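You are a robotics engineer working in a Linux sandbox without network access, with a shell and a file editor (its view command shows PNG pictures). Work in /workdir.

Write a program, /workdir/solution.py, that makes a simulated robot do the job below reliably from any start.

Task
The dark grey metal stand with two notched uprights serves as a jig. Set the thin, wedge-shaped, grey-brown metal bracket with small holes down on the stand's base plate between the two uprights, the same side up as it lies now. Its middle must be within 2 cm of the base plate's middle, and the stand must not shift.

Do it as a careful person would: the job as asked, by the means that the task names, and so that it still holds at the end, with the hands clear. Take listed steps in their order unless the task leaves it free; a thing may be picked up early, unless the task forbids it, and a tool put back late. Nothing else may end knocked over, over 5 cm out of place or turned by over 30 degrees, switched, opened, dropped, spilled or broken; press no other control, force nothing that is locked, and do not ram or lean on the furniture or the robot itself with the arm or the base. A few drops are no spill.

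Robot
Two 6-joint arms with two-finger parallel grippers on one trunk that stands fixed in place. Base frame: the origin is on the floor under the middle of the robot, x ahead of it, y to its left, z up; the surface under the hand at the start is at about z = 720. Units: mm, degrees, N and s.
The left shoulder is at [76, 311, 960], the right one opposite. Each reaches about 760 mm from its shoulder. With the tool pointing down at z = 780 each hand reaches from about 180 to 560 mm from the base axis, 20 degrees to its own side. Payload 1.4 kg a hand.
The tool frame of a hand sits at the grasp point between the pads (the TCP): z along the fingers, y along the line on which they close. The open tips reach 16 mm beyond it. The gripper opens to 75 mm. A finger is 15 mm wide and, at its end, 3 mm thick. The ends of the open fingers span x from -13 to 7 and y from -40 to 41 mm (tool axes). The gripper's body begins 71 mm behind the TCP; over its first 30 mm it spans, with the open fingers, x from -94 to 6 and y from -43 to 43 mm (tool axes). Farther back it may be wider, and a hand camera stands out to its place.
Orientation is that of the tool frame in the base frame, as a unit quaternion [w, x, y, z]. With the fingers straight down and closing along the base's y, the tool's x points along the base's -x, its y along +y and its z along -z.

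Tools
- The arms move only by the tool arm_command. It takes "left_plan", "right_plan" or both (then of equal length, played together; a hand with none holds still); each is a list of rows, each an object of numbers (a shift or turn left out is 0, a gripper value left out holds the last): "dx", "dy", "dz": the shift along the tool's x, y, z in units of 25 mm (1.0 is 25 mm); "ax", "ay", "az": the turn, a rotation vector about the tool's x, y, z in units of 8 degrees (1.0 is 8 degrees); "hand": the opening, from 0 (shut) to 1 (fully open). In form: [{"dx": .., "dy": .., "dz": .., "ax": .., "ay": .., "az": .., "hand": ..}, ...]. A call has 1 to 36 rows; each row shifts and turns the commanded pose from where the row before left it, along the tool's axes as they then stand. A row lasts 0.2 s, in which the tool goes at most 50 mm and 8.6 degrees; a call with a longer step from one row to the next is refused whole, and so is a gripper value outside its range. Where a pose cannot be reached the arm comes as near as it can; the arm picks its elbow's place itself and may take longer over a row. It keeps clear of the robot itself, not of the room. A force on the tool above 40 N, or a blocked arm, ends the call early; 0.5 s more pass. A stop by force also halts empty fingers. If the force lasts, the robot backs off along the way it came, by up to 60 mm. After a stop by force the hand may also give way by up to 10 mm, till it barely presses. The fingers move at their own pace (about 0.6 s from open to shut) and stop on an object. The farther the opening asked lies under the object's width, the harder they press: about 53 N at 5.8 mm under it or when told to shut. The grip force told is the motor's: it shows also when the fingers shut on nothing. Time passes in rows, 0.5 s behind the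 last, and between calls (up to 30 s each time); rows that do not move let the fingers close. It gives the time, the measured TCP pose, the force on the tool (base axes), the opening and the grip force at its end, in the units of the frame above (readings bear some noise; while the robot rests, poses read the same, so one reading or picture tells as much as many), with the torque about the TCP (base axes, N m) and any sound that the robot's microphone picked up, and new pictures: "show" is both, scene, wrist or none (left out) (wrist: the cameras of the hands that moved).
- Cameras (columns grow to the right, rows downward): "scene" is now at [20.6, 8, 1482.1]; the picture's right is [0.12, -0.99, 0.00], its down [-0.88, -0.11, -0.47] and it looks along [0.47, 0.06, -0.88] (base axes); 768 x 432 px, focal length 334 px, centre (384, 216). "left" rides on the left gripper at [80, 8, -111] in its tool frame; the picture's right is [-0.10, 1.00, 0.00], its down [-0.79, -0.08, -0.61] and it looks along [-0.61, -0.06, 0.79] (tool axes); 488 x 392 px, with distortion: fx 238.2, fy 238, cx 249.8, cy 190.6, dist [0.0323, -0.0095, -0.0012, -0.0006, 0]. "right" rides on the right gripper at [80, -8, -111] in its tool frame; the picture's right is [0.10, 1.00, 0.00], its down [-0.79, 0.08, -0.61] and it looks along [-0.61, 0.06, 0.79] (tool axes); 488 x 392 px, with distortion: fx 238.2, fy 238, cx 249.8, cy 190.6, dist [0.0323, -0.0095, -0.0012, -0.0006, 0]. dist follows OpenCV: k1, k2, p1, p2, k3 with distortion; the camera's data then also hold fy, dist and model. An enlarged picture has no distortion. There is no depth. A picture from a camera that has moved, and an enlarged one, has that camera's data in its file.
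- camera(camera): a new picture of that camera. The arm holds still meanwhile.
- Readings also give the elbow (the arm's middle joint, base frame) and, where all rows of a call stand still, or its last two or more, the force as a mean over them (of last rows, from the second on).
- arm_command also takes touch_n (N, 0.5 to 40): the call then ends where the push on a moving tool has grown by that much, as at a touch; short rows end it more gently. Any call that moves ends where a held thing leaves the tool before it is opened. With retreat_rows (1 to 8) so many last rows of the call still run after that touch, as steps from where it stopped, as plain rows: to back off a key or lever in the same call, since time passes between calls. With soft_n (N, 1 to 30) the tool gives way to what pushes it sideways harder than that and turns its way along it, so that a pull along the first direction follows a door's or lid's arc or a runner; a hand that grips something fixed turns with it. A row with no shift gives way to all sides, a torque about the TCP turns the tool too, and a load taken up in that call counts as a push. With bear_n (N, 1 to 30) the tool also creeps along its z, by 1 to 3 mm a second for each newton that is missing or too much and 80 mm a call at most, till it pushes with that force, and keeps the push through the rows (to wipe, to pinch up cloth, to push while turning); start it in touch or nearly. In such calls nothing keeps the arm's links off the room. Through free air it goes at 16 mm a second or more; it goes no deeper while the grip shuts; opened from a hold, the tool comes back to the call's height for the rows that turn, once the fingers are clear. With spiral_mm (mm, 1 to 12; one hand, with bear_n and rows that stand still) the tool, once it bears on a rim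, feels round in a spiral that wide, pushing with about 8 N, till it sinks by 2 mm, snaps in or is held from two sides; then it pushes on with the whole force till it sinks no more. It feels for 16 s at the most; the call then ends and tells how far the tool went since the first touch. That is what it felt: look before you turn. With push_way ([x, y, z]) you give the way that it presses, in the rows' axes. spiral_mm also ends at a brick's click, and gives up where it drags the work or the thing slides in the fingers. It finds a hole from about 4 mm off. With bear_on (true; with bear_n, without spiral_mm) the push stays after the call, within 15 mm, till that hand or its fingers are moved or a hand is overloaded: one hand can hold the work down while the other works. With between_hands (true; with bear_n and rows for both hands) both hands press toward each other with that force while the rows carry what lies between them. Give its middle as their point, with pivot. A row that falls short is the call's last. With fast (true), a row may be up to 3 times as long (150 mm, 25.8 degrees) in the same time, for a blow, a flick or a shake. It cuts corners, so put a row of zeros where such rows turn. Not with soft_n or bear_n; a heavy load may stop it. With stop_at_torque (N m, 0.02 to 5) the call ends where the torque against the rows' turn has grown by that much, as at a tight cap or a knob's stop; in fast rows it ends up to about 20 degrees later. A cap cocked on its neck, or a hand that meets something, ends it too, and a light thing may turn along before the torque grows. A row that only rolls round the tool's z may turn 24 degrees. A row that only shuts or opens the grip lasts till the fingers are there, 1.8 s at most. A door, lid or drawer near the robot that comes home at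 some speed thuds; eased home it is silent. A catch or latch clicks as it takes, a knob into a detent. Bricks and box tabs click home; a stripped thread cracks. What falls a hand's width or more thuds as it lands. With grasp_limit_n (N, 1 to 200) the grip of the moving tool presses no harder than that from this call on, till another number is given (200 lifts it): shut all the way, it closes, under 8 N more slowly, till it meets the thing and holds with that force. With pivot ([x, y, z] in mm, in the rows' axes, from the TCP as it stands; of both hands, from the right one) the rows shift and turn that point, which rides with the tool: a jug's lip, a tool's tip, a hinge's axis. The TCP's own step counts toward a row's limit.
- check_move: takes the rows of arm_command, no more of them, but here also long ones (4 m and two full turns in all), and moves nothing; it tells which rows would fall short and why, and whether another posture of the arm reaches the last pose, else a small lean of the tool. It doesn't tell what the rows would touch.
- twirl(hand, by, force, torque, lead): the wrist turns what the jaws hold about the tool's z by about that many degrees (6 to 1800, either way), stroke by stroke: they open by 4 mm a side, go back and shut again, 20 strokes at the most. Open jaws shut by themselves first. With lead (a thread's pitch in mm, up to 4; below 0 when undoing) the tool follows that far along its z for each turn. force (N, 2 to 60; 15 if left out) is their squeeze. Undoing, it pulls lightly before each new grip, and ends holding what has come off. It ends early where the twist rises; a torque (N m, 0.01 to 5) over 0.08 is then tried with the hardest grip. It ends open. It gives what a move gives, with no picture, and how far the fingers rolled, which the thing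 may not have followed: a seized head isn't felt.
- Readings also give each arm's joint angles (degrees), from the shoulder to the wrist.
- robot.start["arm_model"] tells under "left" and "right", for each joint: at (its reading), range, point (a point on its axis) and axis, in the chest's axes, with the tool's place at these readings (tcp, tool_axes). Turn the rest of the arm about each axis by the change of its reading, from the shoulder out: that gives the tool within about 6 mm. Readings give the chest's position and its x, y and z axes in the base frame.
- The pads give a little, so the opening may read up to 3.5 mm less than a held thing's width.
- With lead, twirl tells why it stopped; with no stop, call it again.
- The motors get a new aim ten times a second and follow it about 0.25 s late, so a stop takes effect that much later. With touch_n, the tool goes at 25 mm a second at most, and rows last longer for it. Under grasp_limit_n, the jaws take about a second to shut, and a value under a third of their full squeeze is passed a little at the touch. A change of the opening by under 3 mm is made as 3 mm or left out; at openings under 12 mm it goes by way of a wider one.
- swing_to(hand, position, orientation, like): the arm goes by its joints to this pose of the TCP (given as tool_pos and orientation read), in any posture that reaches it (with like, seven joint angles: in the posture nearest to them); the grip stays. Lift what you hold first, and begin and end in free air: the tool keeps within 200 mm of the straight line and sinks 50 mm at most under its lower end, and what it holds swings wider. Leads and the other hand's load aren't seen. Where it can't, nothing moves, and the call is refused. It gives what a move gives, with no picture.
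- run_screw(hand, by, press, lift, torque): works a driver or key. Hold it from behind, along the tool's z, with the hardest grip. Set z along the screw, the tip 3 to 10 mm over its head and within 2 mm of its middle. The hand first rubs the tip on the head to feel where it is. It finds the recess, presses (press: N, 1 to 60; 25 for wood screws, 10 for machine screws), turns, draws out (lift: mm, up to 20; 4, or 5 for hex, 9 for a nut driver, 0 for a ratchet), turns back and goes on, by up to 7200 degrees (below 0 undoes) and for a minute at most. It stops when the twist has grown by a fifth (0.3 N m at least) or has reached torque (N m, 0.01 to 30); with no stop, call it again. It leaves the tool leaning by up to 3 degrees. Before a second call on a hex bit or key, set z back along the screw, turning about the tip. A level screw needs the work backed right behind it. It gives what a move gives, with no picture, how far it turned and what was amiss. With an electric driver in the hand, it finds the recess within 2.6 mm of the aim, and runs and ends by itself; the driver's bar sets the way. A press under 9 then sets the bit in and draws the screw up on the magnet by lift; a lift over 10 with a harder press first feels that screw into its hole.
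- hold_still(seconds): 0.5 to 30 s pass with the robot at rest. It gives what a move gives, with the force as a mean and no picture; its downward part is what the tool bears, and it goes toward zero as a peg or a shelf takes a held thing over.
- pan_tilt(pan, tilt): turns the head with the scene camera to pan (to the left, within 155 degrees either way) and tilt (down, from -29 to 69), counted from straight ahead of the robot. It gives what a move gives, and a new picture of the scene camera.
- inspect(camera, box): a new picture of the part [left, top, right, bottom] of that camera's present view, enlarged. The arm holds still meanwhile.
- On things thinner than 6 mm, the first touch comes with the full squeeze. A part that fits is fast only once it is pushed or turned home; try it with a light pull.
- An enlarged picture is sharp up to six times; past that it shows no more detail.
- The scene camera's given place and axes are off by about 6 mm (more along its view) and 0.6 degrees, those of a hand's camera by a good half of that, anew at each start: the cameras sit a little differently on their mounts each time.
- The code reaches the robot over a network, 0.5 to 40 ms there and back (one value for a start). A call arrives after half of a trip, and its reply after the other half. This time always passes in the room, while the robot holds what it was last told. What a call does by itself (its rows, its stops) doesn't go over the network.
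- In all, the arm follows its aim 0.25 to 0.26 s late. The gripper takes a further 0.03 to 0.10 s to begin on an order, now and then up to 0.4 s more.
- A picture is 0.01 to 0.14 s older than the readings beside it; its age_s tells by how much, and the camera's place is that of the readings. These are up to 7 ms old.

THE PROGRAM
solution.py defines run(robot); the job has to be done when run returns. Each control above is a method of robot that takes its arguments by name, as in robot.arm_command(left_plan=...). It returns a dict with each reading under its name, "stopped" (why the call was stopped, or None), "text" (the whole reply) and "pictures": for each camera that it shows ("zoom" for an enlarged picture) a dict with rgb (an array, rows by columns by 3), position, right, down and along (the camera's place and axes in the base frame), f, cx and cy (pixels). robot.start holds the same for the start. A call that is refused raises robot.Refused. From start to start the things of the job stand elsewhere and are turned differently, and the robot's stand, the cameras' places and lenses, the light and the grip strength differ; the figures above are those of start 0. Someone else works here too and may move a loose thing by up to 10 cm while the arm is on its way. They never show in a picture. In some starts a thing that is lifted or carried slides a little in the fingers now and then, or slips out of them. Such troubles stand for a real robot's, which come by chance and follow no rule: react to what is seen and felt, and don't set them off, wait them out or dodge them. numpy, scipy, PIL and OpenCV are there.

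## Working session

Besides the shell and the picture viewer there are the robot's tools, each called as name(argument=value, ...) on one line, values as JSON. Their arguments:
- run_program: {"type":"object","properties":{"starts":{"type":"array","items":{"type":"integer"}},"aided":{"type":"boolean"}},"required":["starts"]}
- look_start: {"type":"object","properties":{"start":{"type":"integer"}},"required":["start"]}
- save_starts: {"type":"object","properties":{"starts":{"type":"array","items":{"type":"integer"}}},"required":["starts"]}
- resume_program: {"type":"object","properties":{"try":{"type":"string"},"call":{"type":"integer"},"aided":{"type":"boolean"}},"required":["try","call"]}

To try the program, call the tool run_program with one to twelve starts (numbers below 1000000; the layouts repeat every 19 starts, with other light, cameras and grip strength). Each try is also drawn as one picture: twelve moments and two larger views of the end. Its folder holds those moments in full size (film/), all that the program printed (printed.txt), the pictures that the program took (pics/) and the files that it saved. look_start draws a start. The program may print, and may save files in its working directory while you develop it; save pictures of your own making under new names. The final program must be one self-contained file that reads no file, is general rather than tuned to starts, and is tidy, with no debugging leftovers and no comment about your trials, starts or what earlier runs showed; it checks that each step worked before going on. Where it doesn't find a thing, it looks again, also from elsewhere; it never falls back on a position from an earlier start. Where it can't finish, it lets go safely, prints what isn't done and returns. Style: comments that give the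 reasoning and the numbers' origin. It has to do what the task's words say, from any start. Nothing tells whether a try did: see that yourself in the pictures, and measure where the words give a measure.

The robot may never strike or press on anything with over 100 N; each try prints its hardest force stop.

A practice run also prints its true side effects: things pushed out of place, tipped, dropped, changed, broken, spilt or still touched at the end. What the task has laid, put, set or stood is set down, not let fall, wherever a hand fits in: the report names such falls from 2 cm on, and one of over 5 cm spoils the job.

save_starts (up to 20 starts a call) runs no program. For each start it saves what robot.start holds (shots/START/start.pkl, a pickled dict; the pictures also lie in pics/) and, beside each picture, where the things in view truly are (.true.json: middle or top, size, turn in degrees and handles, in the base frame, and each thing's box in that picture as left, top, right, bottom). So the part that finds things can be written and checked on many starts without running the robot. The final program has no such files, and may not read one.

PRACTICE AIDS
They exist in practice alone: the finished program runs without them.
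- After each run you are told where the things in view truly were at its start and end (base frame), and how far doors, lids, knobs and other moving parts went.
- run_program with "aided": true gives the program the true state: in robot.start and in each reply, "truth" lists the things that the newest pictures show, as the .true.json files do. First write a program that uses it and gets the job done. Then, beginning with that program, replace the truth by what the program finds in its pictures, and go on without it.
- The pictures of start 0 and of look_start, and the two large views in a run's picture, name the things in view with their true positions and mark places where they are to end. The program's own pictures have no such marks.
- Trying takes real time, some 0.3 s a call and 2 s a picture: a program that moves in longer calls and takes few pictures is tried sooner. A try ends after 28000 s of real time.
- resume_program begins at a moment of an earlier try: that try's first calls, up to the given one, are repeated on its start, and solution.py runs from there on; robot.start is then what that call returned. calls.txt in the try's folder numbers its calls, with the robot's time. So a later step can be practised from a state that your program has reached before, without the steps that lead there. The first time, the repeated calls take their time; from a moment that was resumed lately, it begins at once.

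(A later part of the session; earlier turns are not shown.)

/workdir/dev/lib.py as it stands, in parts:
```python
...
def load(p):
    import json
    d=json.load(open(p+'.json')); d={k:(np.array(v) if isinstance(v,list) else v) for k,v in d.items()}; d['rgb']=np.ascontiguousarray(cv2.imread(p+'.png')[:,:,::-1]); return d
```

View /workdir/v/b.png

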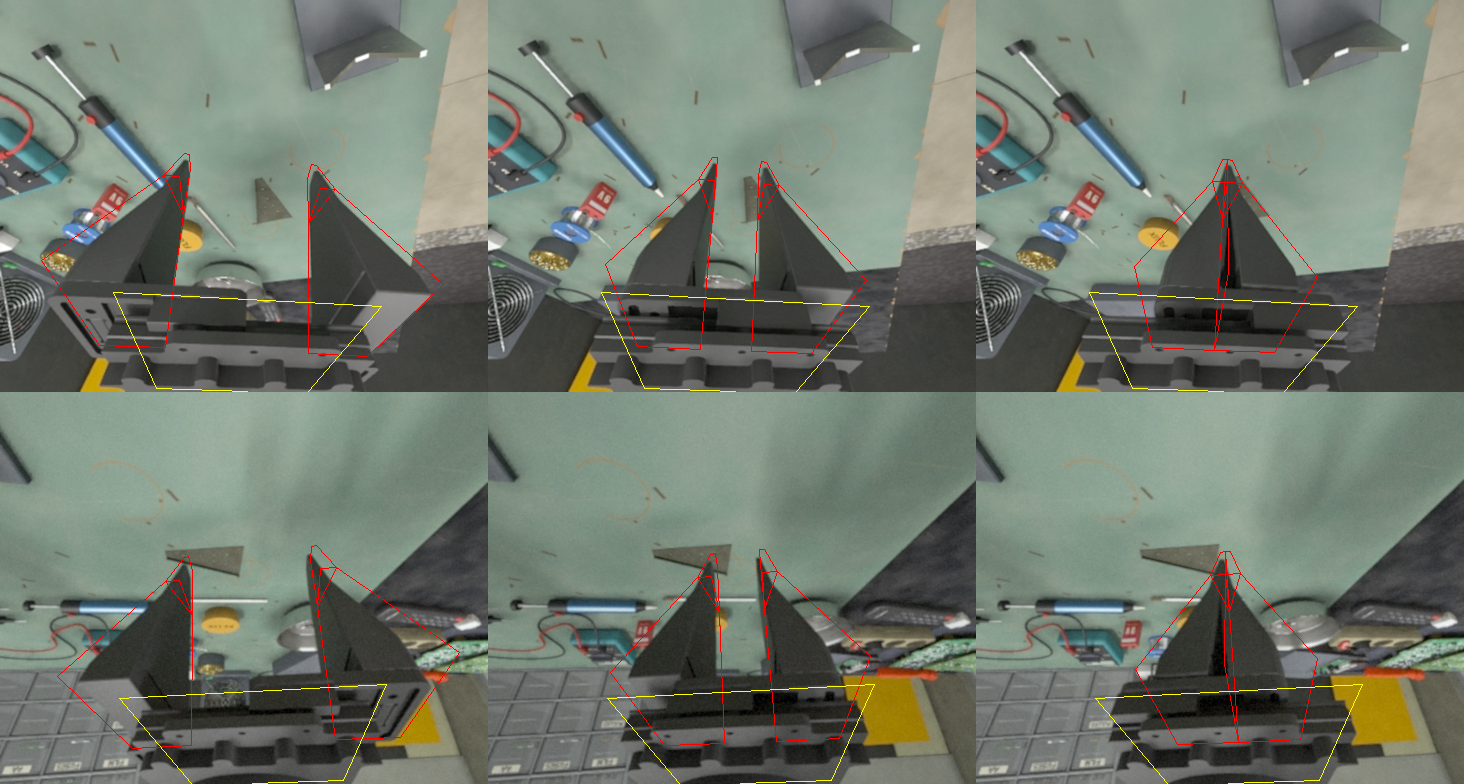

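save_starts(starts=[19,20,21,22,23,24,25,26,27,28,29,30,31,32,33,34,35,36,37])

```text
shots/19: start.pkl, pics/000_scene.true.json, pics/000_right.true.json, pics/000_left.true.json
shots/20: start.pkl, pics/000_scene.true.json, pics/000_right.true.json, pics/000_left.true.json
shots/21: start.pkl, pics/000_scene.true.json, pics/000_right.true.json, pics/000_left.true.json
shots/22: start.pkl, pics/000_scene.true.json, pics/000_right.true.json, pics/000_left.true.json
shots/23: start.pkl, pics/000_scene.true.json, pics/000_right.true.json, pics/000_left.true.json
shots/24: start.pkl, pics/000_scene.true.json, pics/000_right.true.json, pics/000_left.true.json
shots/25: start.pkl, pics/000_scene.true.json, pics/000_right.true.json, pics/000_left.true.json
shots/26: start.pkl, pics/000_scene.true.json, pics/000_right.true.json, pics/000_left.true.json
shots/27: start.pkl, pics/000_scene.true.json, pics/000_right.true.json, pics/000_left.true.json
shots/28: start.pkl, pics/000_scene.true.json, pics/000_right.true.json, pics/000_left.true.json
shots/29: start.pkl, pics/000_scene.true.json, pics/000_right.true.json, pics/000_left.true.json
shots/30: start.pkl, pics/000_scene.true.json, pics/000_right.true.json, pics/000_left.true.json
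shots/31: start.pkl, pics/000_scene.true.json, pics/000_right.true.json, pics/000_left.true.json
shots/32: start.pkl, pics/000_scene.true.json, pics/000_right.true.json, pics/000_left.true.json
shots/33: start.pkl, pics/000_scene.true.json, pics/000_right.true.json, pics/000_left.true.json
shots/34: start.pkl, pics/000_scene.true.json, pics/000_right.true.json, pics/000_left.true.json
shots/35: start.pkl, pics/000_scene.true.json, pics/000_right.true.json, pics/000_left.true.json
shots/36: start.pkl, pics/000_scene.true.json, pics/000_right.true.json, pics/000_left.true.json
shots/37: start.pkl, pics/000_scene.true.json, pics/000_right.true.json, pics/000_left.true.json
```

```bash
cd /workdir/dev; cat > t6.py <<'EOF'
from lib import *
import json
for i in range(38):
    T={}
    for c in ['scene','left','right']:
        for t in json.load(open(f'../shots/{i}/pics/000_{c}.true.json'))['things']: T[t['name']]=t
    o=f"{i:2d} "
    if i>=19: print('   ',[(T[n]['centre'],T[n]['yaw'],T[n]['size']) for n in ['bent shield plate','soldering iron rest'] if n in T])
EOF
python3 t6.py
```

```text
    [([626.0, 188.0, 722.0], -135.0, [90.0, 56.0, 5.0]), ([349.0, -160.0, 753.0], -45.0, [70.0, 200.0, 67.0])]
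    [([657.0, 114.0, 722.0], -135.0, [90.0, 56.0, 5.0]), ([361.0, -144.0, 753.0], -45.0, [70.0, 200.0, 67.0])]
    [([595.0, 120.0, 722.0], -135.0, [90.0, 56.0, 5.0]), ([347.0, -156.0, 753.0], -45.0, [70.0, 200.0, 67.0])]
    [([596.0, 111.0, 722.0], -135.0, [90.0, 56.0, 5.0]), ([598.0, -93.0, 753.0], -45.0, [70.0, 200.0, 67.0])]
    [([490.0, -5.0, 722.0], -135.0, [90.0, 56.0, 5.0]), ([321.0, -154.0, 753.0], -45.0, [70.0, 200.0, 67.0])]
    [([513.0, 88.0, 722.0], -135.0, [90.0, 56.0, 5.0]), ([477.0, -125.0, 753.0], -45.0, [70.0, 200.0, 67.0])]
    [([523.0, 100.0, 722.0], -135.0, [90.0, 56.0, 5.0]), ([473.0, -196.0, 753.0], -45.0, [70.0, 200.0, 67.0])]
    [([536.0, -48.0, 722.0], -135.0, [90.0, 56.0, 5.0]), ([281.0, -127.0, 753.0], -45.0, [70.0, 200.0, 67.0])]
    [([518.0, -48.0, 722.0], -135.0, [90.0, 56.0, 5.0]), ([373.0, -23.0, 753.0], -45.0, [70.0, 200.0, 67.0])]
    [([571.0, 49.0, 722.0], -135.0, [90.0, 56.0, 5.0]), ([373.0, -226.0, 753.0], -45.0, [70.0, 200.0, 67.0])]
    [([602.0, -110.0, 722.0], -135.0, [90.0, 56.0, 5.0]), ([495.0, -85.0, 753.0], -45.0, [70.0, 200.0, 67.0])]
    [([589.0, 105.0, 722.0], -135.0, [90.0, 56.0, 5.0]), ([503.0, -258.0, 753.0], -45.0, [70.0, 200.0, 67.0])]
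    [([600.0, 97.0, 722.0], -135.0, [90.0, 56.0, 5.0]), ([387.0, -124.0, 753.0], -45.0, [70.0, 200.0, 67.0])]
    [([465.0, -30.0, 722.0], -135.0, [90.0, 56.0, 5.0]), ([381.0, -170.0, 753.0], -45.0, [70.0, 200.0, 67.0])]
    [([503.0, 66.0, 722.0], -135.0, [90.0, 56.0, 5.0]), ([464.0, -119.0, 753.0], -45.0, [70.0, 200.0, 67.0])]
    [([628.0, 93.0, 722.0], -135.0, [90.0, 56.0, 5.0]), ([501.0, -97.0, 753.0], -45.0, [70.0, 200.0, 67.0])]
    [([604.0, -10.0, 722.0], -135.0, [90.0, 56.0, 5.0]), ([522.0, -180.0, 753.0], -45.0, [70.0, 200.0, 67.0])]
    [([588.0, -59.0, 722.0], -135.0, [90.0, 56.0, 5.0]), ([453.0, -179.0, 753.0], -45.0, [70.0, 200.0, 67.0])]
    [([600.0, 72.0, 722.0], -135.0, [90.0, 56.0, 5.0]), ([533.0, -130.0, 753.0], -45.0, [70.0, 200.0, 67.0])]
```

```bash
mkdir -p /workdir/src; cd /workdir/src
cat > a_head.py <<'EOF'
"""Set the wedge-shaped bracket down on the middle of the stand's base plate.

The bracket is a 1 mm sheet, too thin to be taken by its edges, but one of its long edges is bent
up into a low lip. The hand pinches that lip. The work goes in rounds:

1. With both arms drawn back, the head camera finds the stand and the bracket.
2. If the bracket lies on the middle of the base plate, the job is done.
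3. If no hand can both pinch it and reach the stand, shut fingertips slide it to a better place.
4. Otherwise a hand pinches it, carries it low over the mat, brings it in between the uprights
   from the side and sets it down.

The arms' readings are off by millimetres and degrees, so near the work every aim is taken from the
hand's own camera. Any surprise (a thing has been moved, the grip has missed, the bracket has
slipped) ends the round, and the next one begins with a new look.

Units are mm and degrees. A pose is a 4 x 4 matrix in the base frame.
"""
import itertools
from collections import namedtuple

import cv2
import numpy as np
from scipy.spatial.transform import Rotation

TABLE_Z = 720.0

# Bracket, measured in enlarged pictures. Its frame lies under the middle of its outline, with x
# toward the narrow end and z up. The outline runs anticlockwise; its second edge bears the lip.
BRACKET_OUTLINE = np.array([[45.0, -5.0], [45.0, 5.0], [-45.0, 28.0], [-45.0, -28.0]])
SHEET, LIP_HEIGHT = 1.0, 4.7
LIP_HEADING = 166.0             # from the narrow to the wide end
PINCH_AT = (-5.0, 17.0, SHEET)  # on the lip, abreast of the centre of mass, so that it hangs level
PRESS_AT = (-10.0, 0.0, SHEET)  # on the centre of mass, so that it slides without turning

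# Stand, measured likewise. Its frame lies under the middle of the base plate, with x along it.
PLATE_LENGTH, PLATE_WIDTH, PLATE_TOP = 200.0, 70.0, 8.0
UPRIGHT_X, UPRIGHT_THICKNESS, UPRIGHT_WIDTH = 78.0, 4.0, 60.0
UPRIGHT_HEIGHTS = (57.0, 67.0)

# A hand's pose is that of its tool frame moved to the corner of the fingertips that touches first.
TIP = np.array([5.0, 0.0, 16.0])
FULL_OPENING = 75.0
PINCH_OPENING = 27.0    # the inner finger lands well inside the sheet, which is 36 mm wide there
RELEASE_OPENING = 14.0  # under 12 mm the gripper would go by way of a wider opening anyway

LOOK_HEIGHT = 45.0   # from here the fingers hide none of the bracket from the hand's camera
CARRY_HEIGHT = 36.0  # clears the plate despite 12 mm of sag; a slip from here is a short fall
SAFE_HEIGHT = 135.0  # every part of the hand is above the uprights
GOOD_ENOUGH = 13.0   # of the 20 mm allowed, which leaves room for the error of measuring


class Setback(Exception):
    """The round cannot go on; the message says why."""


# ---------------------------------------------------------------------------------------- poses

def shift(x=0.0, y=0.0, z=0.0):
    pose = np.eye(4)
    pose[:3, 3] = x, y, z
    return pose


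def turn(x=0.0, y=0.0, z=0.0):
    """The pose that is turned by this rotation vector."""
    pose = np.eye(4)
    pose[:3, :3] = cv2.Rodrigues(np.radians(np.array([x, y, z], float)))[0]
    return pose


def inverse(pose):
    return np.linalg.inv(pose)


def apply(pose, points):
    """Points given in a frame (or in each of a stack of frames), in the frame above it."""
    return points @ np.swapaxes(pose[..., :3, :3], -1, -2) + pose[..., None, :3, 3]


def yaw_of(pose):
    return np.degrees(np.arctan2(pose[1, 0], pose[0, 0]))


def slope_of(pose):
    return np.degrees(np.arccos(np.clip(pose[2, 2], -1, 1)))


def level(pose, z=None):
    """The same place and heading without any slope, at another height if one is given."""
    return shift(*pose[:2, 3], pose[2, 3] if z is None else z) @ turn(z=yaw_of(pose))


def turn_between(a, b):
    """The rotation vector, in a's axes, that leads from a to b."""
    return Rotation.from_matrix(a[:3, :3].T @ b[:3, :3]).as_rotvec(degrees=True)


def apart(a, b):
    """The distance between two poses as seen from above."""
    return float(np.linalg.norm(a[:2, 3] - b[:2, 3]))


def steps_along(poses, longest, widest):
    """Straight lines through the poses, cut into steps no longer and no wider in angle than given."""
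    steps = [poses[0]]
    for a, b in zip(poses, poses[1:]):
        way, angle = b[:3, 3] - a[:3, 3], turn_between(a, b)
        count = int(max(np.linalg.norm(way) / longest, np.linalg.norm(angle) / widest)) + 1
        steps += [shift(*way * s) @ a @ turn(*angle * s) for s in np.arange(1, count + 1) / count]
    return np.array(steps)


def hand_down(heading, tilt, roll=0.0):
    """Fingers pointing down, then tilted forward toward the heading; the camera rides behind."""
    return turn(z=heading) @ turn(y=180.0 - tilt) @ turn(z=roll)


def box_corners(low, high):
    return np.array(list(itertools.product(*zip(low, high))), float)


def upright_box(end):
    """The lowest and the highest corner of the upright at this end (1 or -1) of the stand."""
    x = end * UPRIGHT_X
    return (np.array([x - UPRIGHT_THICKNESS / 2, -UPRIGHT_WIDTH / 2, 0.0]),
            np.array([x + UPRIGHT_THICKNESS / 2, UPRIGHT_WIDTH / 2, max(UPRIGHT_HEIGHTS)]))


PLATE_BOX = (np.array([-PLATE_LENGTH / 2, -PLATE_WIDTH / 2, 0.0]),
             np.array([PLATE_LENGTH / 2, PLATE_WIDTH / 2, PLATE_TOP]))


def finger_points(opening, sign):
    """Points over one finger, in the hand's frame: a pyramid 78 mm long with a blunt end."""
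    return np.array([[2.0 - s * (10.0 + 0.76 * back), sign * (opening / 2 + t * (3.0 + 0.36 * back)), -back]
                     for back in np.linspace(0, 78, 7) for s in (0, 0.5, 1) for t in (0, 1)])


def over_plate(pose, stand):
    x, y, _ = (inverse(stand) @ pose)[:3, 3]
    return abs(x) < PLATE_LENGTH / 2 and abs(y) < PLATE_WIDTH / 2

EOF
cat > c_plan.py <<'EOF'

# ------------------------------------------------------------------------------------- planning

Pinch = namedtuple("Pinch", "side grip route")  # grip: the hand in the bracket's frame
Slide = namedtuple("Slide", "side grip way")

SIDE_SIGN = {"left": 1.0, "right": -1.0}
BRACKET_POINTS = np.array([[*(a + (b - a) * s), 0.0] for s in np.arange(6) / 6
                           for a, b in zip(BRACKET_OUTLINE, np.roll(BRACKET_OUTLINE, -1, axis=0))])
BODY_POINTS = np.array([[x, y, -71.0] for x in np.linspace(-94, 6, 6) for y in np.linspace(-43, 43, 5)]) - TIP
CAMERA_RADIUS = 22.0  # its housing is a cube of 27 mm, with its middle 13 mm behind the lens


def camera_middle(side):
    return np.array([[88.0, 9.0 * SIDE_SIGN[side], -121.0]]) - TIP


def spare_reach(side, hands):
    """How far each of these hand poses is from the arm's limits, in mm; below 0 it is beyond them.

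    The lengths are those of robot.start["arm_model"]. All joints up to the wrist lie in one upright
    plane through the shoulder, so their angles follow from the place of the wrist.
    """
    upper_arm, forearm, forearm_bend, wrist_link = 264.0, 252.3, 13.8, 74.0
    x, y, z = hands[:, :3, 0], hands[:, :3, 1], hands[:, :3, 2]
    wrist = hands[:, :3, 3] - (44.0 + TIP[0]) * x - (166.3 + TIP[2]) * z - [60.0, 300.0 * SIDE_SIGN[side], 960.0]
    radius = np.hypot(wrist[:, 0], wrist[:, 1])
    out = wrist * [1, 1, 0] / radius[:, None]
    across = np.cross([0, 0, 1], out)
    link = np.arctan2(z[:, 2], np.sum(z * out, axis=1))
    ahead, up = radius - 20.0 - wrist_link * np.cos(link), wrist[:, 2] - wrist_link * np.sin(link)
    span = np.hypot(ahead, up)
    bend = np.arccos(np.clip((forearm ** 2 + span ** 2 - upper_arm ** 2) / (2 * forearm * span), -1, 1))
    pitch = np.degrees(np.arctan2(up, ahead) - bend - link) - forearm_bend
    roll = np.degrees(np.arctan2(np.sum(x * across, axis=1), np.sum(y * across, axis=1)))
    camera = apply(hands, camera_middle(side))[:, 0]
    off_platform = np.maximum(camera[:, 0] - 170.0, camera[:, 2] - 880.0)  # as check_move tells
    per_degree = 4.0  # the hand is about 240 mm long
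    return np.min([upper_arm + forearm - span, span - 150.0, per_degree * (88.0 - np.abs(pitch)),
                   per_degree * (118.0 - np.abs(roll)), off_platform], axis=0)


def gap_to_stand(points, stand, with_plate):
    """For each set of points, the least distance to the uprights, and to the plate if asked."""
    local = apply(inverse(stand), points)
    boxes = [upright_box(1), upright_box(-1)] + [PLATE_BOX] * with_plate
    return np.min([np.linalg.norm(local - np.clip(local, low, high), axis=-1).min(axis=-1)
                   for low, high in boxes], axis=0)


def hand_room(side, hands, opening, stand, with_plate=False):
    """For each hand pose, the least of its spare reach and its gaps to the stand and the table."""
    fingers = np.vstack([finger_points(opening, sign) for sign in (1, -1)])
    body, camera = apply(hands, BODY_POINTS), apply(hands, camera_middle(side))
    return np.min([spare_reach(side, hands),
                   gap_to_stand(apply(hands, fingers), stand, with_plate),
                   gap_to_stand(body, stand, with_plate),
                   gap_to_stand(camera, stand, with_plate) - CAMERA_RADIUS,
                   body[..., 2].min(axis=-1) - stand[2, 3],
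                   camera[:, 0, 2] - CAMERA_RADIUS - stand[2, 3]], axis=0)


def clutter_cost(side, hands, ground):
    """A price for low parts of the hand over loose things, which stand up to about 50 mm high."""
    low = np.concatenate([apply(hands, BODY_POINTS), apply(hands, camera_middle(side)) - [0, 0, CAMERA_RADIUS]], axis=1)
    return 100.0 * float(np.max(ground.clutter(low) * (low[..., 2] < TABLE_Z + 55.0)))


def above(hand, height):
    """A pose over this one. It is drawn back as it rises, because the arm reaches less up there."""
    back = max(0.0, height - 30.0) * 0.4 * hand[:2, 2] / max(np.linalg.norm(hand[:2, 2]), 0.3)
    return shift(*-back, height) @ hand


def routes_to_plate(bracket, stand):
    """Ways for the lifted bracket to a pose lengthwise over the plate's middle.

    It is carried lower than the uprights, so it comes in from one side. 90 mm beside the plate's
    middle line it passes the uprights with some 30 mm to spare.
    """
    start = level(bracket, stand[2, 3] + CARRY_HEIGHT)
    x, y, _ = (inverse(stand) @ start)[:3, 3]
    for end in (0.0, 180.0):
        def at(along, aside):
            return stand @ shift(along, aside, CARRY_HEIGHT) @ turn(z=end)
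        if abs(x) < 30.0:
            yield [start, at(0, 0)]
        for aside in (90.0, -90.0):
            corner = [] if y / aside > 1 else [shift(*at(x, aside)[:3, 3]) @ turn(z=yaw_of(start))]
            yield [start, *corner, at(0, aside), at(0, 0)]


def plan_pinch(bracket, stand, ground, slack, sides=("right", "left")):
    """The best way to pinch the bracket and take it to the plate with one hand, or None.

    Tilting the hand along the lip keeps the fingertips level and lengthens the reach. Beyond 35
    degrees the camera comes too near the table. slack is the room asked for at the pinch.
    """
    best, best_cost = None, np.inf
    on_mat = not over_plate(bracket, stand)
    grips = [(tilt, shift(*PINCH_AT) @ hand_down(heading, tilt))
             for heading in (LIP_HEADING, LIP_HEADING - 180.0) for tilt in range(0, 36, 5)]
    picks = np.array([bracket @ grip for _, grip in grips])
    routes = None
    for side in sides:
        rooms = hand_room(side, picks, PINCH_OPENING, stand)
        if on_mat:  # a finger that lands on the plate's edge cannot reach down to the lip
            rooms[hand_room(side, picks, PINCH_OPENING, stand, with_plate=True) < 8.0] = -1.0
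        for (tilt, grip), pick, room in zip(grips, picks, rooms):
            if room < slack:
                continue
            way_in = steps_along([pick, above(pick, LOOK_HEIGHT), above(pick, SAFE_HEIGHT)], 20.0, 10.0)
            if hand_room(side, way_in, PINCH_OPENING, stand).min() < min(slack, 10.0):
                continue
            routes = routes or [(route, steps_along(route + [route[-1] @ shift(z=PLATE_TOP - CARRY_HEIGHT)], 15.0, 8.0))
                                for route in routes_to_plate(bracket, stand)]
            for route, steps in routes:
                outlines = apply(steps, BRACKET_POINTS)
                gaps = gap_to_stand(outlines, stand, with_plate=False)
                route_room = hand_room(side, steps @ grip, RELEASE_OPENING, stand).min()
                if route_room < min(slack, 12.0) or gaps.min() < min(15.0, gaps[0] - 1.0):
                    continue
                cost = (abs(tilt - 18.0) + 0.7 * len(steps) + 8.0 * ground.unsafe(outlines).mean(axis=1).sum()
                        + 2.0 * max(0.0, 35.0 - min(room, route_room)) + clutter_cost(side, pick[None], ground))
                if cost < best_cost:
                    best, best_cost = Pinch(side, grip, route), cost
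    return best


def sliding_hand(bracket, way, stand, ground):
    """The best hand and pose to press on the bracket and draw it along this way, or None."""
    best, best_cost = None, np.inf
    press = (bracket @ shift(*PRESS_AT))[:3, 3]
    for side, sign in SIDE_SIGN.items():
        outward = np.degrees(np.arctan2(press[1] - 300.0 * sign, press[0] - 60.0))
        # Rolled by 90 degrees, the camera is out of the way of a steeper tilt.
        for swing, tilt, roll in itertools.product((0, 35, -35, 70, -70), range(5, 56, 10), (0, 90, -90)):
            cost = abs(tilt - 18.0) + 0.3 * (abs(swing) + abs(roll))
            hand = shift(*press) @ hand_down(outward + swing, tilt, roll)
            if cost >= best_cost or spare_reach(side, hand[None])[0] < 8.0:
                continue
            end = shift(*way) @ hand
            steps = steps_along([above(hand, SAFE_HEIGHT), above(hand, LOOK_HEIGHT), hand, end,
                                 above(end, SAFE_HEIGHT)], 20.0, 10.0)
            room = hand_room(side, steps, 0.0, stand).min()
            cost += 2.0 * max(0.0, 30.0 - room) + clutter_cost(side, steps, ground)
            if room >= 8.0 and cost < best_cost:
                best, best_cost = Slide(side, inverse(bracket) @ hand, way), cost
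    return best


def plan_slide(bracket, stand, ground, slack):
    """The shortest slide over free mat to a place where the bracket is easily pinched, or None."""
    outline = apply(bracket, BRACKET_POINTS)
    choices = []
    for way in itertools.product(np.arange(-300.0, 301.0, 20.0), repeat=2):
        length = np.hypot(*way)
        if not 30.0 < length <= 300.0:
            continue
        outlines = outline + np.linspace(0, 1, int(length / 15) + 2)[:, None, None] * [*way, 0.0]
        gaps = gap_to_stand(outlines, stand, with_plate=True)
        if gaps.min() >= min(25.0, gaps[0] - 0.5) and gaps[-1] >= 25.0:
            unsafe = ground.unsafe(outlines).mean(axis=1)
            choices.append((length + 150.0 * unsafe.sum() + 600.0 * unsafe[-1], way))
    for _, way in sorted(choices):
        if plan_pinch(shift(*way) @ bracket, stand, ground, slack):
            slide = sliding_hand(bracket, way, stand, ground)
            if slide:
                return slide
    return None

EOF
cat > d_job.py <<'EOF'

# --------------------------------------------------------------------------------------- moving

class Arm:
    """One arm. Its soft joints rest up to 12 mm off their aim, so aim and reading are kept apart."""

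    def __init__(self, robot, side):
        self.robot, self.side = robot, side
        self.read(robot.start)
        self.aim = self.pose
        self.parked = False

    def read(self, reply):
        w, x, y, z = reply[self.side + "_orientation"]
        tool = shift(*reply[self.side + "_tool_pos"])
        tool[:3, :3] = Rotation.from_quat([x, y, z, w]).as_matrix()
        self.pose = tool @ shift(*TIP)
        self.opening = reply[self.side + "_width"]

    def go(self, *poses, step=40.0, opening=None):
        """Aim at these poses in turn, along straight lines, with so many mm to a row of 0.2 s."""
        tools = steps_along([self.aim, *poses], step, 7.5) @ shift(*-TIP)
        rows = [dict(zip(("dx", "dy", "dz", "ax", "ay", "az"),
                         np.r_[(inverse(a) @ b)[:3, 3] / 25.0, turn_between(a, b) / 8.0].tolist()))
                for a, b in zip(tools, tools[1:])]
        if opening is not None:
            rows[0]["hand"] = opening / FULL_OPENING
            rows += [{"dx": 0.0}] * (4 - len(rows))  # time for the fingers to get there
        self.parked = False
        for first in range(0, len(rows), 36):
            reply = self.robot.arm_command(**{self.side + "_plan": rows[first:first + 36]})
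            self.read(reply)
            if reply["stopped"]:
                self.aim = self.pose
                raise Setback(f"the {self.side} arm stopped: {reply['stopped']}")
        self.aim = poses[-1]
        if np.linalg.norm(self.lag()) > 45.0:
            self.aim = self.pose
            raise Setback(f"the {self.side} arm did not get to its aim")

    def lag(self):
        return self.aim[:3, 3] - self.pose[:3, 3]

    def steer(self, pose, step=15.0):
        """Bring the reading, rather than the aim, to this pose nearby."""
        self.go(shift(*np.clip(self.lag(), -12.0, 12.0)) @ pose, step=step)

    def set_opening(self, opening):
        self.go(self.aim, opening=opening)

    def touch_down(self, pose, step):
        """Go down to a pose where the hand should touch, and on in steps till it sinks no more.

        Joint friction hides so light a touch from the force reading, but the height tells. The arm
        presses with only about 0.35 N for each mm that its aim lies deeper.
        """
        self.steer(pose, step=5.0)
        for _ in range(int(18.0 / step)):
            height = self.pose[2, 3]
            self.go(shift(z=-step) @ self.aim, step=step + 1.0)
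            if height - self.pose[2, 3] < 0.4 * step:
                break
        else:
            raise Setback("the hand found nothing under it")
        if self.pose[2, 3] > pose[2, 3] + 8.0:
            raise Setback("the hand was held up above the work")

    def look(self):
        """A picture from the hand's camera, in which the gripper itself is marked as hidden."""
        reply = self.robot.camera(camera=self.side)
        view = View(reply["pictures"][self.side])
        for sign in (1, -1):
            view.hide(apply(self.pose, finger_points(self.opening, sign)))
        view.hide(apply(self.pose, box_corners((-99, -75, -87), (1, 75, -78))))
        return view

    def park(self):
        """Rise clear of the work, then draw back in front of the shoulder, out of the head's view."""
        if self.parked:
            return
        rise = TABLE_Z + SAFE_HEIGHT - self.pose[2, 3]
        if rise > 0:
            here = shift(*self.pose[:3, 3] - self.aim[:3, 3]) @ self.aim
            self.go(above(here, min(rise, LOOK_HEIGHT)), above(here, rise), step=20.0)
        self.go(shift(260.0, 340.0 * SIDE_SIGN[self.side], 970.0) @ hand_down(0.0, 0.0))
        self.parked = True


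# -------------------------------------------------------------------------------------- the job

class Job:
    def __init__(self, robot):
        self.robot = robot
        self.arms = {side: Arm(robot, side) for side in SIDE_SIGN}
        self.stand = self.bracket = self.ground = None
        self.slack = 20.0  # room asked for at a pinch: the head camera is off by up to 15 mm

    def survey(self):
        STUB

    def is_done(self):
        return apart(self.bracket, self.stand) < GOOD_ENOUGH and slope_of(self.bracket) < 8.0

    def hover(self, arm, grip, opening):
        """Go over the bracket and return its pose as this hand's camera and readings give it."""
        hand = level(self.bracket) @ grip
        arm.go(above(hand, SAFE_HEIGHT), opening=opening)
        arm.go(above(hand, LOOK_HEIGHT), step=20.0)
        seen = self.see_bracket(arm, self.bracket)
        if seen is None or apart(seen, self.bracket) > 35.0 or abs(turn_between(seen, self.bracket)[2]) > 15.0:
            raise Setback("the bracket is no longer where it was")
        return seen

    def slide(self, plan):
        """Press the shut fingertips on the bracket and draw it over the mat."""
        arm = self.arms[plan.side]
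        seen = self.hover(arm, plan.grip, 0.0)
        hand = shift(*(seen @ plan.grip)[:3, 3] - (level(seen) @ plan.grip)[:3, 3]) @ level(seen) @ plan.grip
        arm.steer(shift(z=14.0) @ hand)
        arm.touch_down(hand, step=6.0)
        end = arm.pose[:2, 3] + plan.way
        arm.go(shift(*plan.way) @ arm.aim, step=10.0)
        arm.go(shift(*np.clip(end - arm.pose[:2, 3], -20.0, 20.0)) @ arm.aim, step=10.0)  # the wrist gives way

    def pinch(self, plan):
        """Take the bracket by its lip and lift it. Returns the plan as it stands after a close look."""
        arm = self.arms[plan.side]
        seen = self.hover(arm, plan.grip, PINCH_OPENING)
        # From here on, things are taken to be where this hand's readings put them.
        self.stand = shift(*seen[:3, 3] - self.bracket[:3, 3]) @ self.stand
        plan = plan_pinch(level(seen), self.stand, self.ground, 4.0, sides=(plan.side,))
        if plan is None:
            self.slack += 12.0
            raise Setback("seen from close by, there is no room to pinch the bracket")
        arm.go(above(seen @ plan.grip, 30.0), step=20.0)
        arm.steer(shift(z=14.0) @ seen @ plan.grip)
        seen = self.see_bracket(arm, seen)
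        if seen is None:
            raise Setback("the bracket went out of sight under the hand")
        arm.touch_down(seen @ plan.grip, step=6.0)
        arm.set_opening(0.0)
        arm.go(shift(z=4.0) @ plan.route[0] @ plan.grip, step=10.0)
        return plan

    def place(self, plan):
        """Carry the bracket along its route, checking the grip and the stand, and set it down."""
        arm = self.arms[plan.side]
        grip = self.check_grip(arm, plan.grip)
        if len(plan.route) > 2:
            arm.go(*[pose @ plan.grip for pose in plan.route[1:-1]], step=20.0)
        goal_on_stand = shift(z=PLATE_TOP - CARRY_HEIGHT) @ inverse(self.stand) @ plan.route[-1]
        for height in (22.0, 10.0):
            grip = self.check_grip(arm, grip)
            stand = self.see_stand(arm, grip)
            hand = stand @ goal_on_stand @ grip
            arm.steer(shift(z=height) @ hand)
        arm.touch_down(hand, step=4.0)
        arm.set_opening(RELEASE_OPENING)

    def one_round(self):
        """Look, and do the next step. Returns True if the look shows that the job is done."""
        for arm in self.arms.values():
            arm.park()
        self.survey()
        if self.is_done():
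            return True
        slack = 8.0 if over_plate(self.bracket, self.stand) else self.slack
        plan = plan_pinch(level(self.bracket), self.stand, self.ground, slack)
        if plan:
            self.place(self.pinch(plan))
            return False
        plan = plan_slide(level(self.bracket), self.stand, self.ground, self.slack + 15.0)
        if plan is None:
            raise Setback("neither hand can reach the bracket")
        self.slide(plan)
        return False


def run(robot):
    job = Job(robot)
    for _ in range(8):
        try:
            if job.one_round():
                print(f"Done: the bracket lies {apart(job.bracket, job.stand):.0f} mm from the plate's middle.")
                return
        except Setback as setback:
            print(f"Starting over: {setback}.")
    print("Not done")
EOF
cat > ../dev/stub.py <<'EOF'

class View:
    def __init__(s,pic): s.pic=pic; s.hid=[]
    def hide(s,p): s.hid.append(p)
class Ground:
    def __init__(s,stand): pass
    def clutter(s,p): return np.zeros(p.shape[:-1])
    def unsafe(s,p): return ((p[...,1]-p[...,0])/2**.5>-270).astype(float)
import pickle
DATA=[]
def tpose(t):
    if t['name'].startswith('bent'): return shift(*t['centre'][:2],t['centre'][2]-2.3)@turn(z=t['yaw'])
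    return shift(*t['centre'][:2],720)@turn(z=t['yaw']+90)
class Spy:
    def __init__(s,r): s.r=r; s.start=r.start; s.Refused=r.Refused; s.T={}; s.note(r.start)
    def note(s,rep):
        for t in rep.get('truth',[]):
            if t['name'] in('bent shield plate','soldering iron rest'):
                k=t['name'][0]
                if k in s.T and (s.T[k]['centre']!=t['centre'] or s.T[k]['yaw']!=t['yaw']): print('      truth',k,t['centre'],t['yaw'],t['tilt'])
                s.T[k]=t
    def __getattr__(s,n):
        def f(**k):
            rep=getattr(s.r,n)(**k); s.note(rep); s.last=rep
            if n=='arm_command':
                h=[x for x in k if x.endswith('plan')][0][:-5]
                print(f"  {rep['time']:.1f}",h,len(k[h+'_plan']),rep[h+'_tool_pos'],rep[h+'_contact_force'],rep[h+'_width'],rep['stopped'] or '')
            return rep
        return f
def rec(job,tag,pic,arm=None,**k):
    DATA.append(dict(tag=tag,pic=pic,T=dict(job.robot.T),side=arm and arm.side,hand=arm and arm.pose,opening=arm and arm.opening,**k)); pickle.dump(DATA,open('data.pkl','wb'))
def pr(P,pic):
    d=np.atleast_2d(P)-pic['position']; z=d@pic['along']
    return np.c_[d@pic['right']/z*pic['f']+pic['cx'],d@pic['down']/z*pic['f']+pic['cy']]
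def survey(s):
    R=s.robot
    pic=R.pan_tilt(pan=0,tilt=60)['pictures']['scene']; rec(s,'scene',pic)
    def zoom(P):
        uv=pr(P,pic); lo=np.maximum(uv.min(0),0); hi=np.minimum(uv.max(0),[768,432])
        return R.inspect(camera='scene',box=[int(lo[0]),int(lo[1]),int(hi[0]),int(hi[1])])['pictures']['zoom']
    rec(s,'over',zoom(box_corners((200,-380,720),(800,380,720))))
    s.bracket,s.stand=tpose(R.T['b']),tpose(R.T['s']); s.ground=Ground(None)
    rec(s,'zb',zoom(apply(s.bracket,box_corners((-70,-70,0),(70,70,0)))))
    rec(s,'zs',zoom(apply(s.stand,box_corners((-120,-55,0),(120,55,67)))))
    print('SURVEY',R.T['b']['centre'],R.T['b']['yaw'],R.T['b']['tilt'],R.T['s']['centre'],R.T['s']['yaw'])
def see_bracket(s,arm,guess):
    v=arm.look(); rec(s,'hb',v.pic,arm,guess=guess); return tpose(s.robot.T['b'])
def check_grip(s,arm,grip):
    v=arm.look(); rec(s,'grip',v.pic,arm,grip=grip)
    g=inverse(tpose(s.robot.T['b']))@arm.pose
    print('   grip',(g[:3,3]-grip[:3,3]).round(1),s.robot.T['b']['tilt'])
    if np.linalg.norm(g[:3,3]-PINCH_AT)>22: arm.set_opening(14); raise Setback('lost')
    return grip
def see_stand(s,arm,grip): return tpose(s.robot.T['s'])
Job.survey,Job.see_bracket,Job.check_grip,Job.see_stand=survey,see_bracket,check_grip,see_stand
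_pp,_ps=Job.pinch,Job.slide
def desc(p): return p.side,round(slope_of(p.grip@turn(y=180))),round(yaw_of(p.grip))
def pinch(s,p): print('PINCH',desc(p),[r[:2,3].round() for r in p.route]); return _pp(s,p)
def slide(s,p): print('SLIDE',desc(p),p.way); return _ps(s,p)
Job.pinch,Job.slide=pinch,slide
_run=run
def run(robot): _run(Spy(robot))
EOF
cd ..; cat src/a_head.py src/c_plan.py src/d_job.py dev/stub.py > solution.py
cat > dev/tp.py <<'EOF'
import sys,json,time; sys.path.insert(0,'..')
from solution import *
for i in range(19):
    T={}
    for c in ['scene','left','right']:
        for t in json.load(open(f'../shots/{i}/pics/000_{c}.true.json'))['things']: T[t['name']]=t
    b,s=tpose(T['bent shield plate']),tpose(T['soldering iron rest']); g=Ground(None)
    t0=time.time(); p=plan_pinch(b,s,g,20); o=''
    if not p:
        q=plan_slide(b,s,g,35)
        if q: o=f'slide {desc(q)} {np.array(q.way)}'; p=plan_pinch(shift(*q.way)@b,s,g,20)
    print(i,o,p and (desc(p),[r[:2,3].round() for r in p.route]),round(time.time()-t0,2))
EOF
cd dev; python3 tp.py
```

```text
0 slide ('left', 35, -55) [-120. -120.] (('right', 35, -14), [array([506.,  68.]), array([605., -31.]), array([ 413., -224.]), array([ 349., -160.])]) 0.65
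1 slide ('left', 35, 29) [ -60. -160.] (('right', 35, -14), [array([597., -46.]), array([ 425., -208.]), array([ 361., -144.])]) 0.78
2 slide ('left', 35, 27) [   0. -160.] (('right', 35, -14), [array([595., -40.]), array([ 411., -220.]), array([ 347., -156.])]) 0.66
3 slide ('left', 25, -64) [-60. -60.] (('right', 35, -14), [array([536.,  51.]), array([534., -29.]), array([598., -93.])]) 0.31
4  (('right', 20, -14), [array([490.,  -5.]), array([544., -59.]), array([ 385., -218.]), array([ 321., -154.])]) 0.02
5  (('right', 35, -14), [array([513.,  88.]), array([413., -61.]), array([ 477., -125.])]) 0.03
6  (('right', 35, -14), [array([523., 100.]), array([ 409., -132.]), array([ 473., -196.])]) 0.03
7  (('right', 20, -14), [array([536., -48.]), array([ 345., -191.]), array([ 281., -127.])]) 0.02
8  (('right', 20, -14), [array([518., -48.]), array([437., -87.]), array([373., -23.])]) 0.03
9 slide ('left', 25, -70) [-40.   0.] (('right', 30, -14), [array([531.,  49.]), array([526.,  54.]), array([ 309., -162.]), array([ 373., -226.])]) 0.12
10  (('right', 30, -14), [array([ 602., -110.]), array([ 559., -149.]), array([495., -85.])]) 0.01
11 slide ('left', 25, -64) [-60. -40.] (('right', 35, -14), [array([529.,  65.]), array([ 439., -194.]), array([ 503., -258.])]) 0.29
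12 slide ('left', 35, -65) [-140.  -60.] (('right', 30, -14), [array([460.,  37.]), array([568., -71.]), array([ 452., -188.]), array([ 388., -124.])]) 0.62
13  (('right', 20, -14), [array([465., -30.]), array([ 557., -122.]), array([ 445., -234.]), array([ 381., -170.])]) 0.03
14  (('right', 30, -14), [array([503.,  66.]), array([400., -55.]), array([ 464., -119.])]) 0.03
15 slide ('left', 35, -64) [-120.  -20.] (('right', 30, -14), [array([508.,  73.]), array([437., -34.]), array([501., -98.])]) 0.38
16 slide ('right', 35, -17) [-40.  20.] (('right', 35, -14), [array([564.,  10.]), array([ 458., -116.]), array([ 522., -180.])]) 0.14
17 slide ('right', 35, -55) [-60.  60.] (('right', 25, -14), [array([528.,   1.]), array([517.,  12.]), array([ 389., -115.]), array([ 453., -179.])]) 0.2
18 slide ('left', 35, -67) [-60. -20.] (('right', 35, -14), [array([540.,  52.]), array([469., -66.]), array([ 533., -130.])]) 0.19
```

run_program(starts=[19,20,21,22,23,24,25,26,27,28,29,30], aided=true)

```text
start 19: the program ran to its end; ended at 120 s after 113 calls; force stops 0; side effects: shield plate is still touched; picture: runs/008_start19/film.png
truly, at the start (base frame, mm): bent shield plate middle [626.0, 188.0, 722.0], turned -135.0 degrees; soldering iron rest middle [349.0, -160.0, 753.0], turned -45.0 degrees; solder sucker plunger middle [482.0, -260.0, 730.0], slid to -0.0 (shut 0.0, open 36.0); solder sucker release button middle [518.0, -224.0, 743.0], slid to -0.0 (shut 0.0, open 3.0); red meter probe middle [422.0, -342.0, 727.0], turned -135.0 degrees; blue solder sucker middle [560.0, -183.0, 730.0], turned -135.0 degrees; black meter probe middle [450.0, -370.0, 727.0], turned -135.0 degrees; block battery middle [643.0, -205.0, 744.0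], turned -125.0 degrees; red test lead middle [473.0, -437.0, 725.0]; small flux brush middle [655.0, -61.0, 724.0], turned -133.0 degrees; multimeter dial middle [643.0, -332.0, 757.0], turned to 0.0 degrees (shut 0.0, open 180.0); black test lead middle [509.0, -454.0, 724.0]; flux tin lid middle [693.0, -99.0, 739.0], turned -135.0 degrees
truly, at the end (base frame, mm): bent shield plate middle [511.0, 68.0, 722.0], turned -139.0 degrees; soldering iron rest middle [349.0, -160.0, 753.0], turned -45.0 degrees; small flux brush middle [655.0, -61.0, 724.0], turned -133.0 degrees; flux tin lid middle [693.0, -99.0, 739.0], turned -135.0 degrees; tin of flux paste middle [693.0, -99.0, 730.0], turned -135.0 degrees; blue solder sucker middle [560.0, -183.0, 730.0], turned -135.0 degrees; steel parts dish middle [810.0, 25.0, 741.0], turned -135.0 degrees; solder sucker plunger middle [482.0, -260.0, 730.0], slid to -0.0 (shut 0.0, open 36.0); reel of solder wire middle [741.0, -229.0, 737.0], turned -135.0 degrees; multimeter dial middle [643.0, -332.0, 757.0], turned to 0.0 degrees (shut 0.0, open 180.0); teal multimeter middle [651.0, -339.0, 741.0], turned -135.0 degrees; red meter probe middle [422.0, -342.0, 727.0], turned -135.0 degrees; black remote control middle [921.0, 175.0, 729.0], turned -53.0 degrees; black meter probe middle [450.0, -370.0, 727.0], turned -135.0 degrees
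truly, parts that move: solder sucker plunger slides from 0 (shut) to 36 (open) mm: -0 at the start, -0 to -0 on the way, -0 at the end; solder sucker release button slides from 0 (shut) to 3 (open) mm: -0 at the start, -0 to -0 on the way, -0 at the end; multimeter dial turns from 0 (shut) to 180 (open) degrees: 0 at the start, 0 to 0 on the way, 0 at the end
 [495.2, 47.3, 866.5] [6.5, 4.7, 0.1] 26.9 
  81.1 right 12 [266.9, -338.7, 982.8] [2.9, -1.0, 1.4] 26.9 
SURVEY [502.0, 66.0, 722.0] -138.0 0 [349.0, -160.0, 753.0] -45.0
PINCH ('right', 35, -14) [array([502.,  66.]), array([602., -34.]), array([ 413., -224.]), array([ 349., -160.])]
  85.2 right 12 [477.8, 33.2, 877.9] [0.9, -0.2, 0.0] 26.9 
  86.7 right 5 [506.1, 52.7, 786.6] [-6.8, -5.4, 1.8] 26.9 
  87.5 right 1 [511.4, 55.7, 770.0] [-3.6, -2.4, 2.1] 26.9 
  88.4 right 2 [514.8, 55.0, 753.2] [-6.3, -4.2, 2.6] 26.9 
      truth b [503.0, 66.0, 722.0] -138.0 0
  89.8 right 4 [518.5, 58.8, 747.1] [-1.8, -0.6, 3.5] 26.9 
      truth b [505.0, 68.0, 722.0] -138.0 0
  90.5 right 1 [520.4, 60.4, 746.3] [-5.5, -4.8, 5.9] 26.9 
Starting over: the hand was held up above the work.
      truth b [501.0, 64.0, 722.0] -138.0 0
  92.8 right 9 [491.5, 44.0, 866.7] [4.9, 3.8, 0.5] 26.9 
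  95.7 right 12 [265.3, -337.7, 984.3] [1.7, -0.2, -0.9] 26.9 
SURVEY [501.0, 64.0, 722.0] -138.0 0 [349.0, -160.0, 753.0] -45.0
PINCH ('right', 35, -14) [array([501.,  64.]), array([601., -36.]), array([ 413., -224.]), array([ 349., -160.])]
  99.8 right 12 [475.1, 29.3, 875.1] [-7.8, -6.3, -0.5] 26.9 
  101.3 right 5 [504.1, 50.2, 785.0] [-8.1, -5.7, 1.4] 26.9 
  102.1 right 1 [508.4, 53.1, 770.1] [-6.4, -4.8, 1.4] 26.9 
  103.0 right 2 [513.3, 51.9, 751.9] [-5.6, -4.3, 1.5] 26.9 
      truth b [504.0, 66.0, 722.0] -138.0 0
  104.4 right 4 [517.4, 56.1, 746.8] [-5.7, -3.4, 3.6] 26.9 
      truth b [508.0, 69.0, 722.0] -138.0 0
  105.1 right 1 [521.2, 59.2, 746.6] [-4.1, -2.8, 5.1] 26.9 
Starting over: the hand was held up above the work.
      truth b [507.0, 65.0, 722.0] -139.0 0
  107.4 right 9 [491.9, 41.8, 865.8] [6.3, 3.6, -0.2] 26.9 
  110.3 right 12 [265.3, -336.6, 985.4] [2.1, 0.9, -0.5] 26.9 
SURVEY [507.0, 65.0, 722.0] -139.0 0 [349.0, -160.0, 753.0] -45.0
PINCH ('right', 35, -14) [array([507.,  65.]), array([604., -32.]), array([ 413., -224.]), array([ 349., -160.])]
  114.4 right 12 [478.4, 30.1, 875.9] [-3.7, -4.0, 1.6] 26.9 
  116.0 right 5 [509.1, 50.6, 786.6] [-7.9, -6.0, 0.4] 26.9 
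  116.7 right 1 [516.1, 54.9, 770.9] [-8.9, -5.1, 1.7] 26.9 
  117.6 right 2 [519.7, 54.8, 754.0] [-2.5, -0.5, 1.9] 26.9 
      truth b [509.0, 66.0, 722.0] -139.0 0
  119.0 right 4 [523.6, 57.5, 747.1] [-0.7, 1.1, 2.4] 26.9 
      truth b [511.0, 68.0, 722.0] -139.0 0
  119.7 right 1 [525.2, 58.6, 746.5] [-3.2, -2.0, 5.4] 26.9 
Starting over: the hand was held up above the work.
Not done

start 20: the program ran to its end; ended at 49 s after 45 calls; force stops 0; side effects: none; picture: runs/008_start20/film.png
truly, at the start (base frame, mm): bent shield plate middle [657.0, 114.0, 722.0], turned -135.0 degrees; soldering iron rest middle [361.0, -144.0, 753.0], turned -45.0 degrees; solder sucker plunger middle [482.0, -331.0, 730.0], slid to -0.0 (shut 0.0, open 36.0); blue solder sucker middle [560.0, -253.0, 730.0], turned -135.0 degrees; red meter probe middle [422.0, -413.0, 727.0], turned -135.0 degrees; block battery middle [643.0, -276.0, 744.0], turned -125.0 degrees; small flux brush middle [655.0, -132.0, 724.0], turned -133.0 degrees; black meter probe middle [450.0, -441.0, 727.0], turned -135.0 degrees; flux tin lid middle [693.0, -170.0, 739.0], turned -135.0 degrees; tin of flux paste middle [693.0, -170.0, 730.0], turned -135.0 degrees; multimeter dial middle [643.0, -402.0, 757.0], turned to 0.0 degrees (shut 0.0, open 180.0); red test lead middle [473.0, -507.0, 725.0]; teal multimeter middle [651.0, -410.0, 741.0], turned -135.0 degrees
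truly, at the end (base frame, mm): bent shield plate middle [365.0, -150.0, 730.0], turned -130.0 degrees; soldering iron rest middle [361.0, -144.0, 753.0], turned -45.0 degrees; red meter probe middle [422.0, -413.0, 727.0], turned -135.0 degrees; black meter probe middle [450.0, -441.0, 727.0], turned -135.0 degrees; solder sucker plunger middle [482.0, -331.0, 730.0], slid to -0.0 (shut 0.0, open 36.0); solder sucker release button middle [518.0, -295.0, 743.0], slid to -0.0 (shut 0.0, open 3.0); red test lead middle [473.0, -507.0, 725.0]; blue solder sucker middle [560.0, -253.0, 730.0], turned -135.0 degrees; black test lead middle [509.0, -525.0, 724.0]; multimeter dial middle [643.0, -402.0, 757.0], turned to 0.0 degrees (shut 0.0, open 180.0)
truly, parts that move: solder sucker plunger slides from 0 (shut) to 36 (open) mm: -0 at the start, -0 to -0 on the way, -0 at the end; multimeter dial turns from 0 (shut) to 180 (open) degrees: 0 at the start, 0 to 0 on the way, 0 at the end; solder sucker release button slides from 0 (shut) to 3 (open) mm: -0 at the start, -0 to -0 on the way, -0 at the end; red strip switch turns from -12 (shut) to 12 (open) degrees: -12 at the start, -12 to -12 on the way, -12 at the end
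 0.9] 0.0 
  9.4 left 5 [649.5, 132.2, 783.3] [-8.4, 2.6, 1.6] 0.0 
  10.6 left 3 [657.6, 128.4, 748.7] [-8.5, 2.0, 2.6] 0.0 
      truth b [658.0, 114.0, 722.0] -135.0 0
  11.7 left 3 [661.2, 127.3, 740.1] [-10.5, 2.8, 4.2] 0.0 
      truth b [662.0, 113.0, 722.0] -134.0 0
  12.4 left 1 [664.6, 126.7, 739.9] [-5.8, 1.4, 4.4] 0.0 
      truth b [606.0, -42.0, 722.0] -134.0 0
  16.5 left 18 [607.2, -34.2, 741.0] [-4.8, 4.3, 4.2] 0.0 
      truth b [606.0, -43.0, 722.0] -134.0 0
  17.2 left 1 [607.1, -35.0, 740.9] [3.5, -1.6, 2.1] 0.0 
      truth b [602.0, -40.0, 722.0] -134.0 0
  19.5 left 9 [572.3, -25.6, 862.4] [5.6, -3.8, -2.4] 0.0 
  22.6 left 13 [268.1, 338.4, 985.1] [3.2, -0.9, 1.5] 0.0 
SURVEY [602.0, -40.0, 722.0] -134.0 0 [361.0, -144.0, 753.0] -45.0
PINCH ('right', 35, -14) [array([602., -40.]), array([ 425., -208.]), array([ 361., -144.])]
  26.5 right 11 [575.2, -75.0, 874.9] [-10.9, -4.7, -0.2] 27.4 
  28.0 right 5 [607.4, -57.9, 784.0] [-11.9, -4.7, 2.2] 27.4 
  28.8 right 1 [614.3, -53.4, 770.5] [-13.2, -6.9, 3.3] 27.4 
  29.7 right 2 [612.9, -49.7, 749.8] [-1.3, -1.0, 1.6] 27.4 
  30.8 right 3 [616.0, -49.1, 743.2] [-1.4, -0.5, 0.9] 27.4 
      truth b [603.0, -40.0, 722.0] -134.0 0
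  31.5 right 1 [617.5, -47.9, 742.5] [-1.7, -0.9, 3.1] 27.4 
      truth b [606.0, -46.0, 723.0] -129.0 0
  33.0 right 4 [617.9, -47.9, 742.9] [-3.0, -1.6, 2.6] 0.0 
      truth b [594.0, -51.0, 740.0] -129.0 3
  34.6 right 5 [608.6, -53.4, 762.3] [4.3, 2.4, -3.7] 0.0 
   grip [-6.8 -2.6  7.5] 3
      truth b [419.0, -213.0, 749.0] -130.0 3
  37.7 right 13 [433.3, -218.1, 768.5] [6.3, 2.1, -2.9] 0.0 
   grip [-4.8 -1.3  4.7] 3
      truth b [361.0, -156.0, 748.0] -130.0 3
  39.4 right 6 [373.4, -156.9, 768.0] [5.1, 0.6, -3.7] 0.0 
   grip [-6.9 -5.5  5.2] 3
      truth b [365.0, -152.0, 743.0] -130.0 2
  40.2 right 1 [376.9, -152.8, 761.9] [0.3, -1.2, 2.2] 0.0 
      truth b [365.0, -152.0, 730.0] -130.0 0
  41.5 right 4 [376.5, -153.2, 749.1] [-0.5, -0.6, 6.8] 0.0 
      truth b [370.0, -150.0, 730.0] -130.0 0
  42.2 right 1 [380.8, -151.8, 748.9] [-2.4, -1.4, 7.5] 0.0 
      truth b [369.0, -148.0, 730.0] -130.0 0
  43.5 right 4 [380.8, -152.1, 748.3] [-1.6, -1.0, 7.3] 14.1 
      truth b [365.0, -150.0, 730.0] -130.0 0
  45.6 right 8 [347.1, -172.5, 866.2] [0.2, 0.7, -4.1] 14.1 
  47.5 right 7 [262.6, -337.6, 984.4] [-2.9, 1.8, -1.9] 14.1 
SURVEY [365.0, -150.0, 730.0] -130.0 0 [361.0, -144.0, 753.0] -45.0
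Done: the bracket lies 7 mm from the plate's middle.

start 21: the program ran to its end; ended at 50 s after 46 calls; force stops 0; side effects: none; picture: runs/008_start21/film.png
truly, at the start (base frame, mm): bent shield plate middle [595.0, 120.0, 722.0], turned -135.0 degrees; soldering iron rest middle [347.0, -156.0, 753.0], turned -45.0 degrees; solder sucker release button middle [518.0, -295.0, 743.0], slid to -0.0 (shut 0.0, open 3.0); solder sucker plunger middle [482.0, -331.0, 730.0], slid to -0.0 (shut 0.0, open 36.0); blue solder sucker middle [560.0, -253.0, 730.0], turned -135.0 degrees; red meter probe middle [422.0, -413.0, 727.0], turned -135.0 degrees; small flux brush middle [655.0, -132.0, 724.0], turned -133.0 degrees; block battery middle [644.0, -276.0, 744.0], turned -125.0 degrees; black meter probe middle [450.0, -441.0, 727.0], turned -135.0 degrees; flux tin lid middle [693.0, -170.0, 739.0], turned -135.0 degrees
truly, at the end (base frame, mm): bent shield plate middle [351.0, -157.0, 730.0], turned -129.0 degrees; soldering iron rest middle [347.0, -156.0, 753.0], turned -45.0 degrees; red meter probe middle [422.0, -413.0, 727.0], turned -135.0 degrees; black meter probe middle [450.0, -441.0, 727.0], turned -135.0 degrees; solder sucker plunger middle [482.0, -331.0, 730.0], slid to -0.0 (shut 0.0, open 36.0); red test lead middle [473.0, -507.0, 725.0]; blue solder sucker middle [560.0, -253.0, 730.0], turned -135.0 degrees; black test lead middle [509.0, -524.0, 724.0]; multimeter dial middle [643.0, -402.0, 757.0], turned to 0.0 degrees (shut 0.0, open 180.0)
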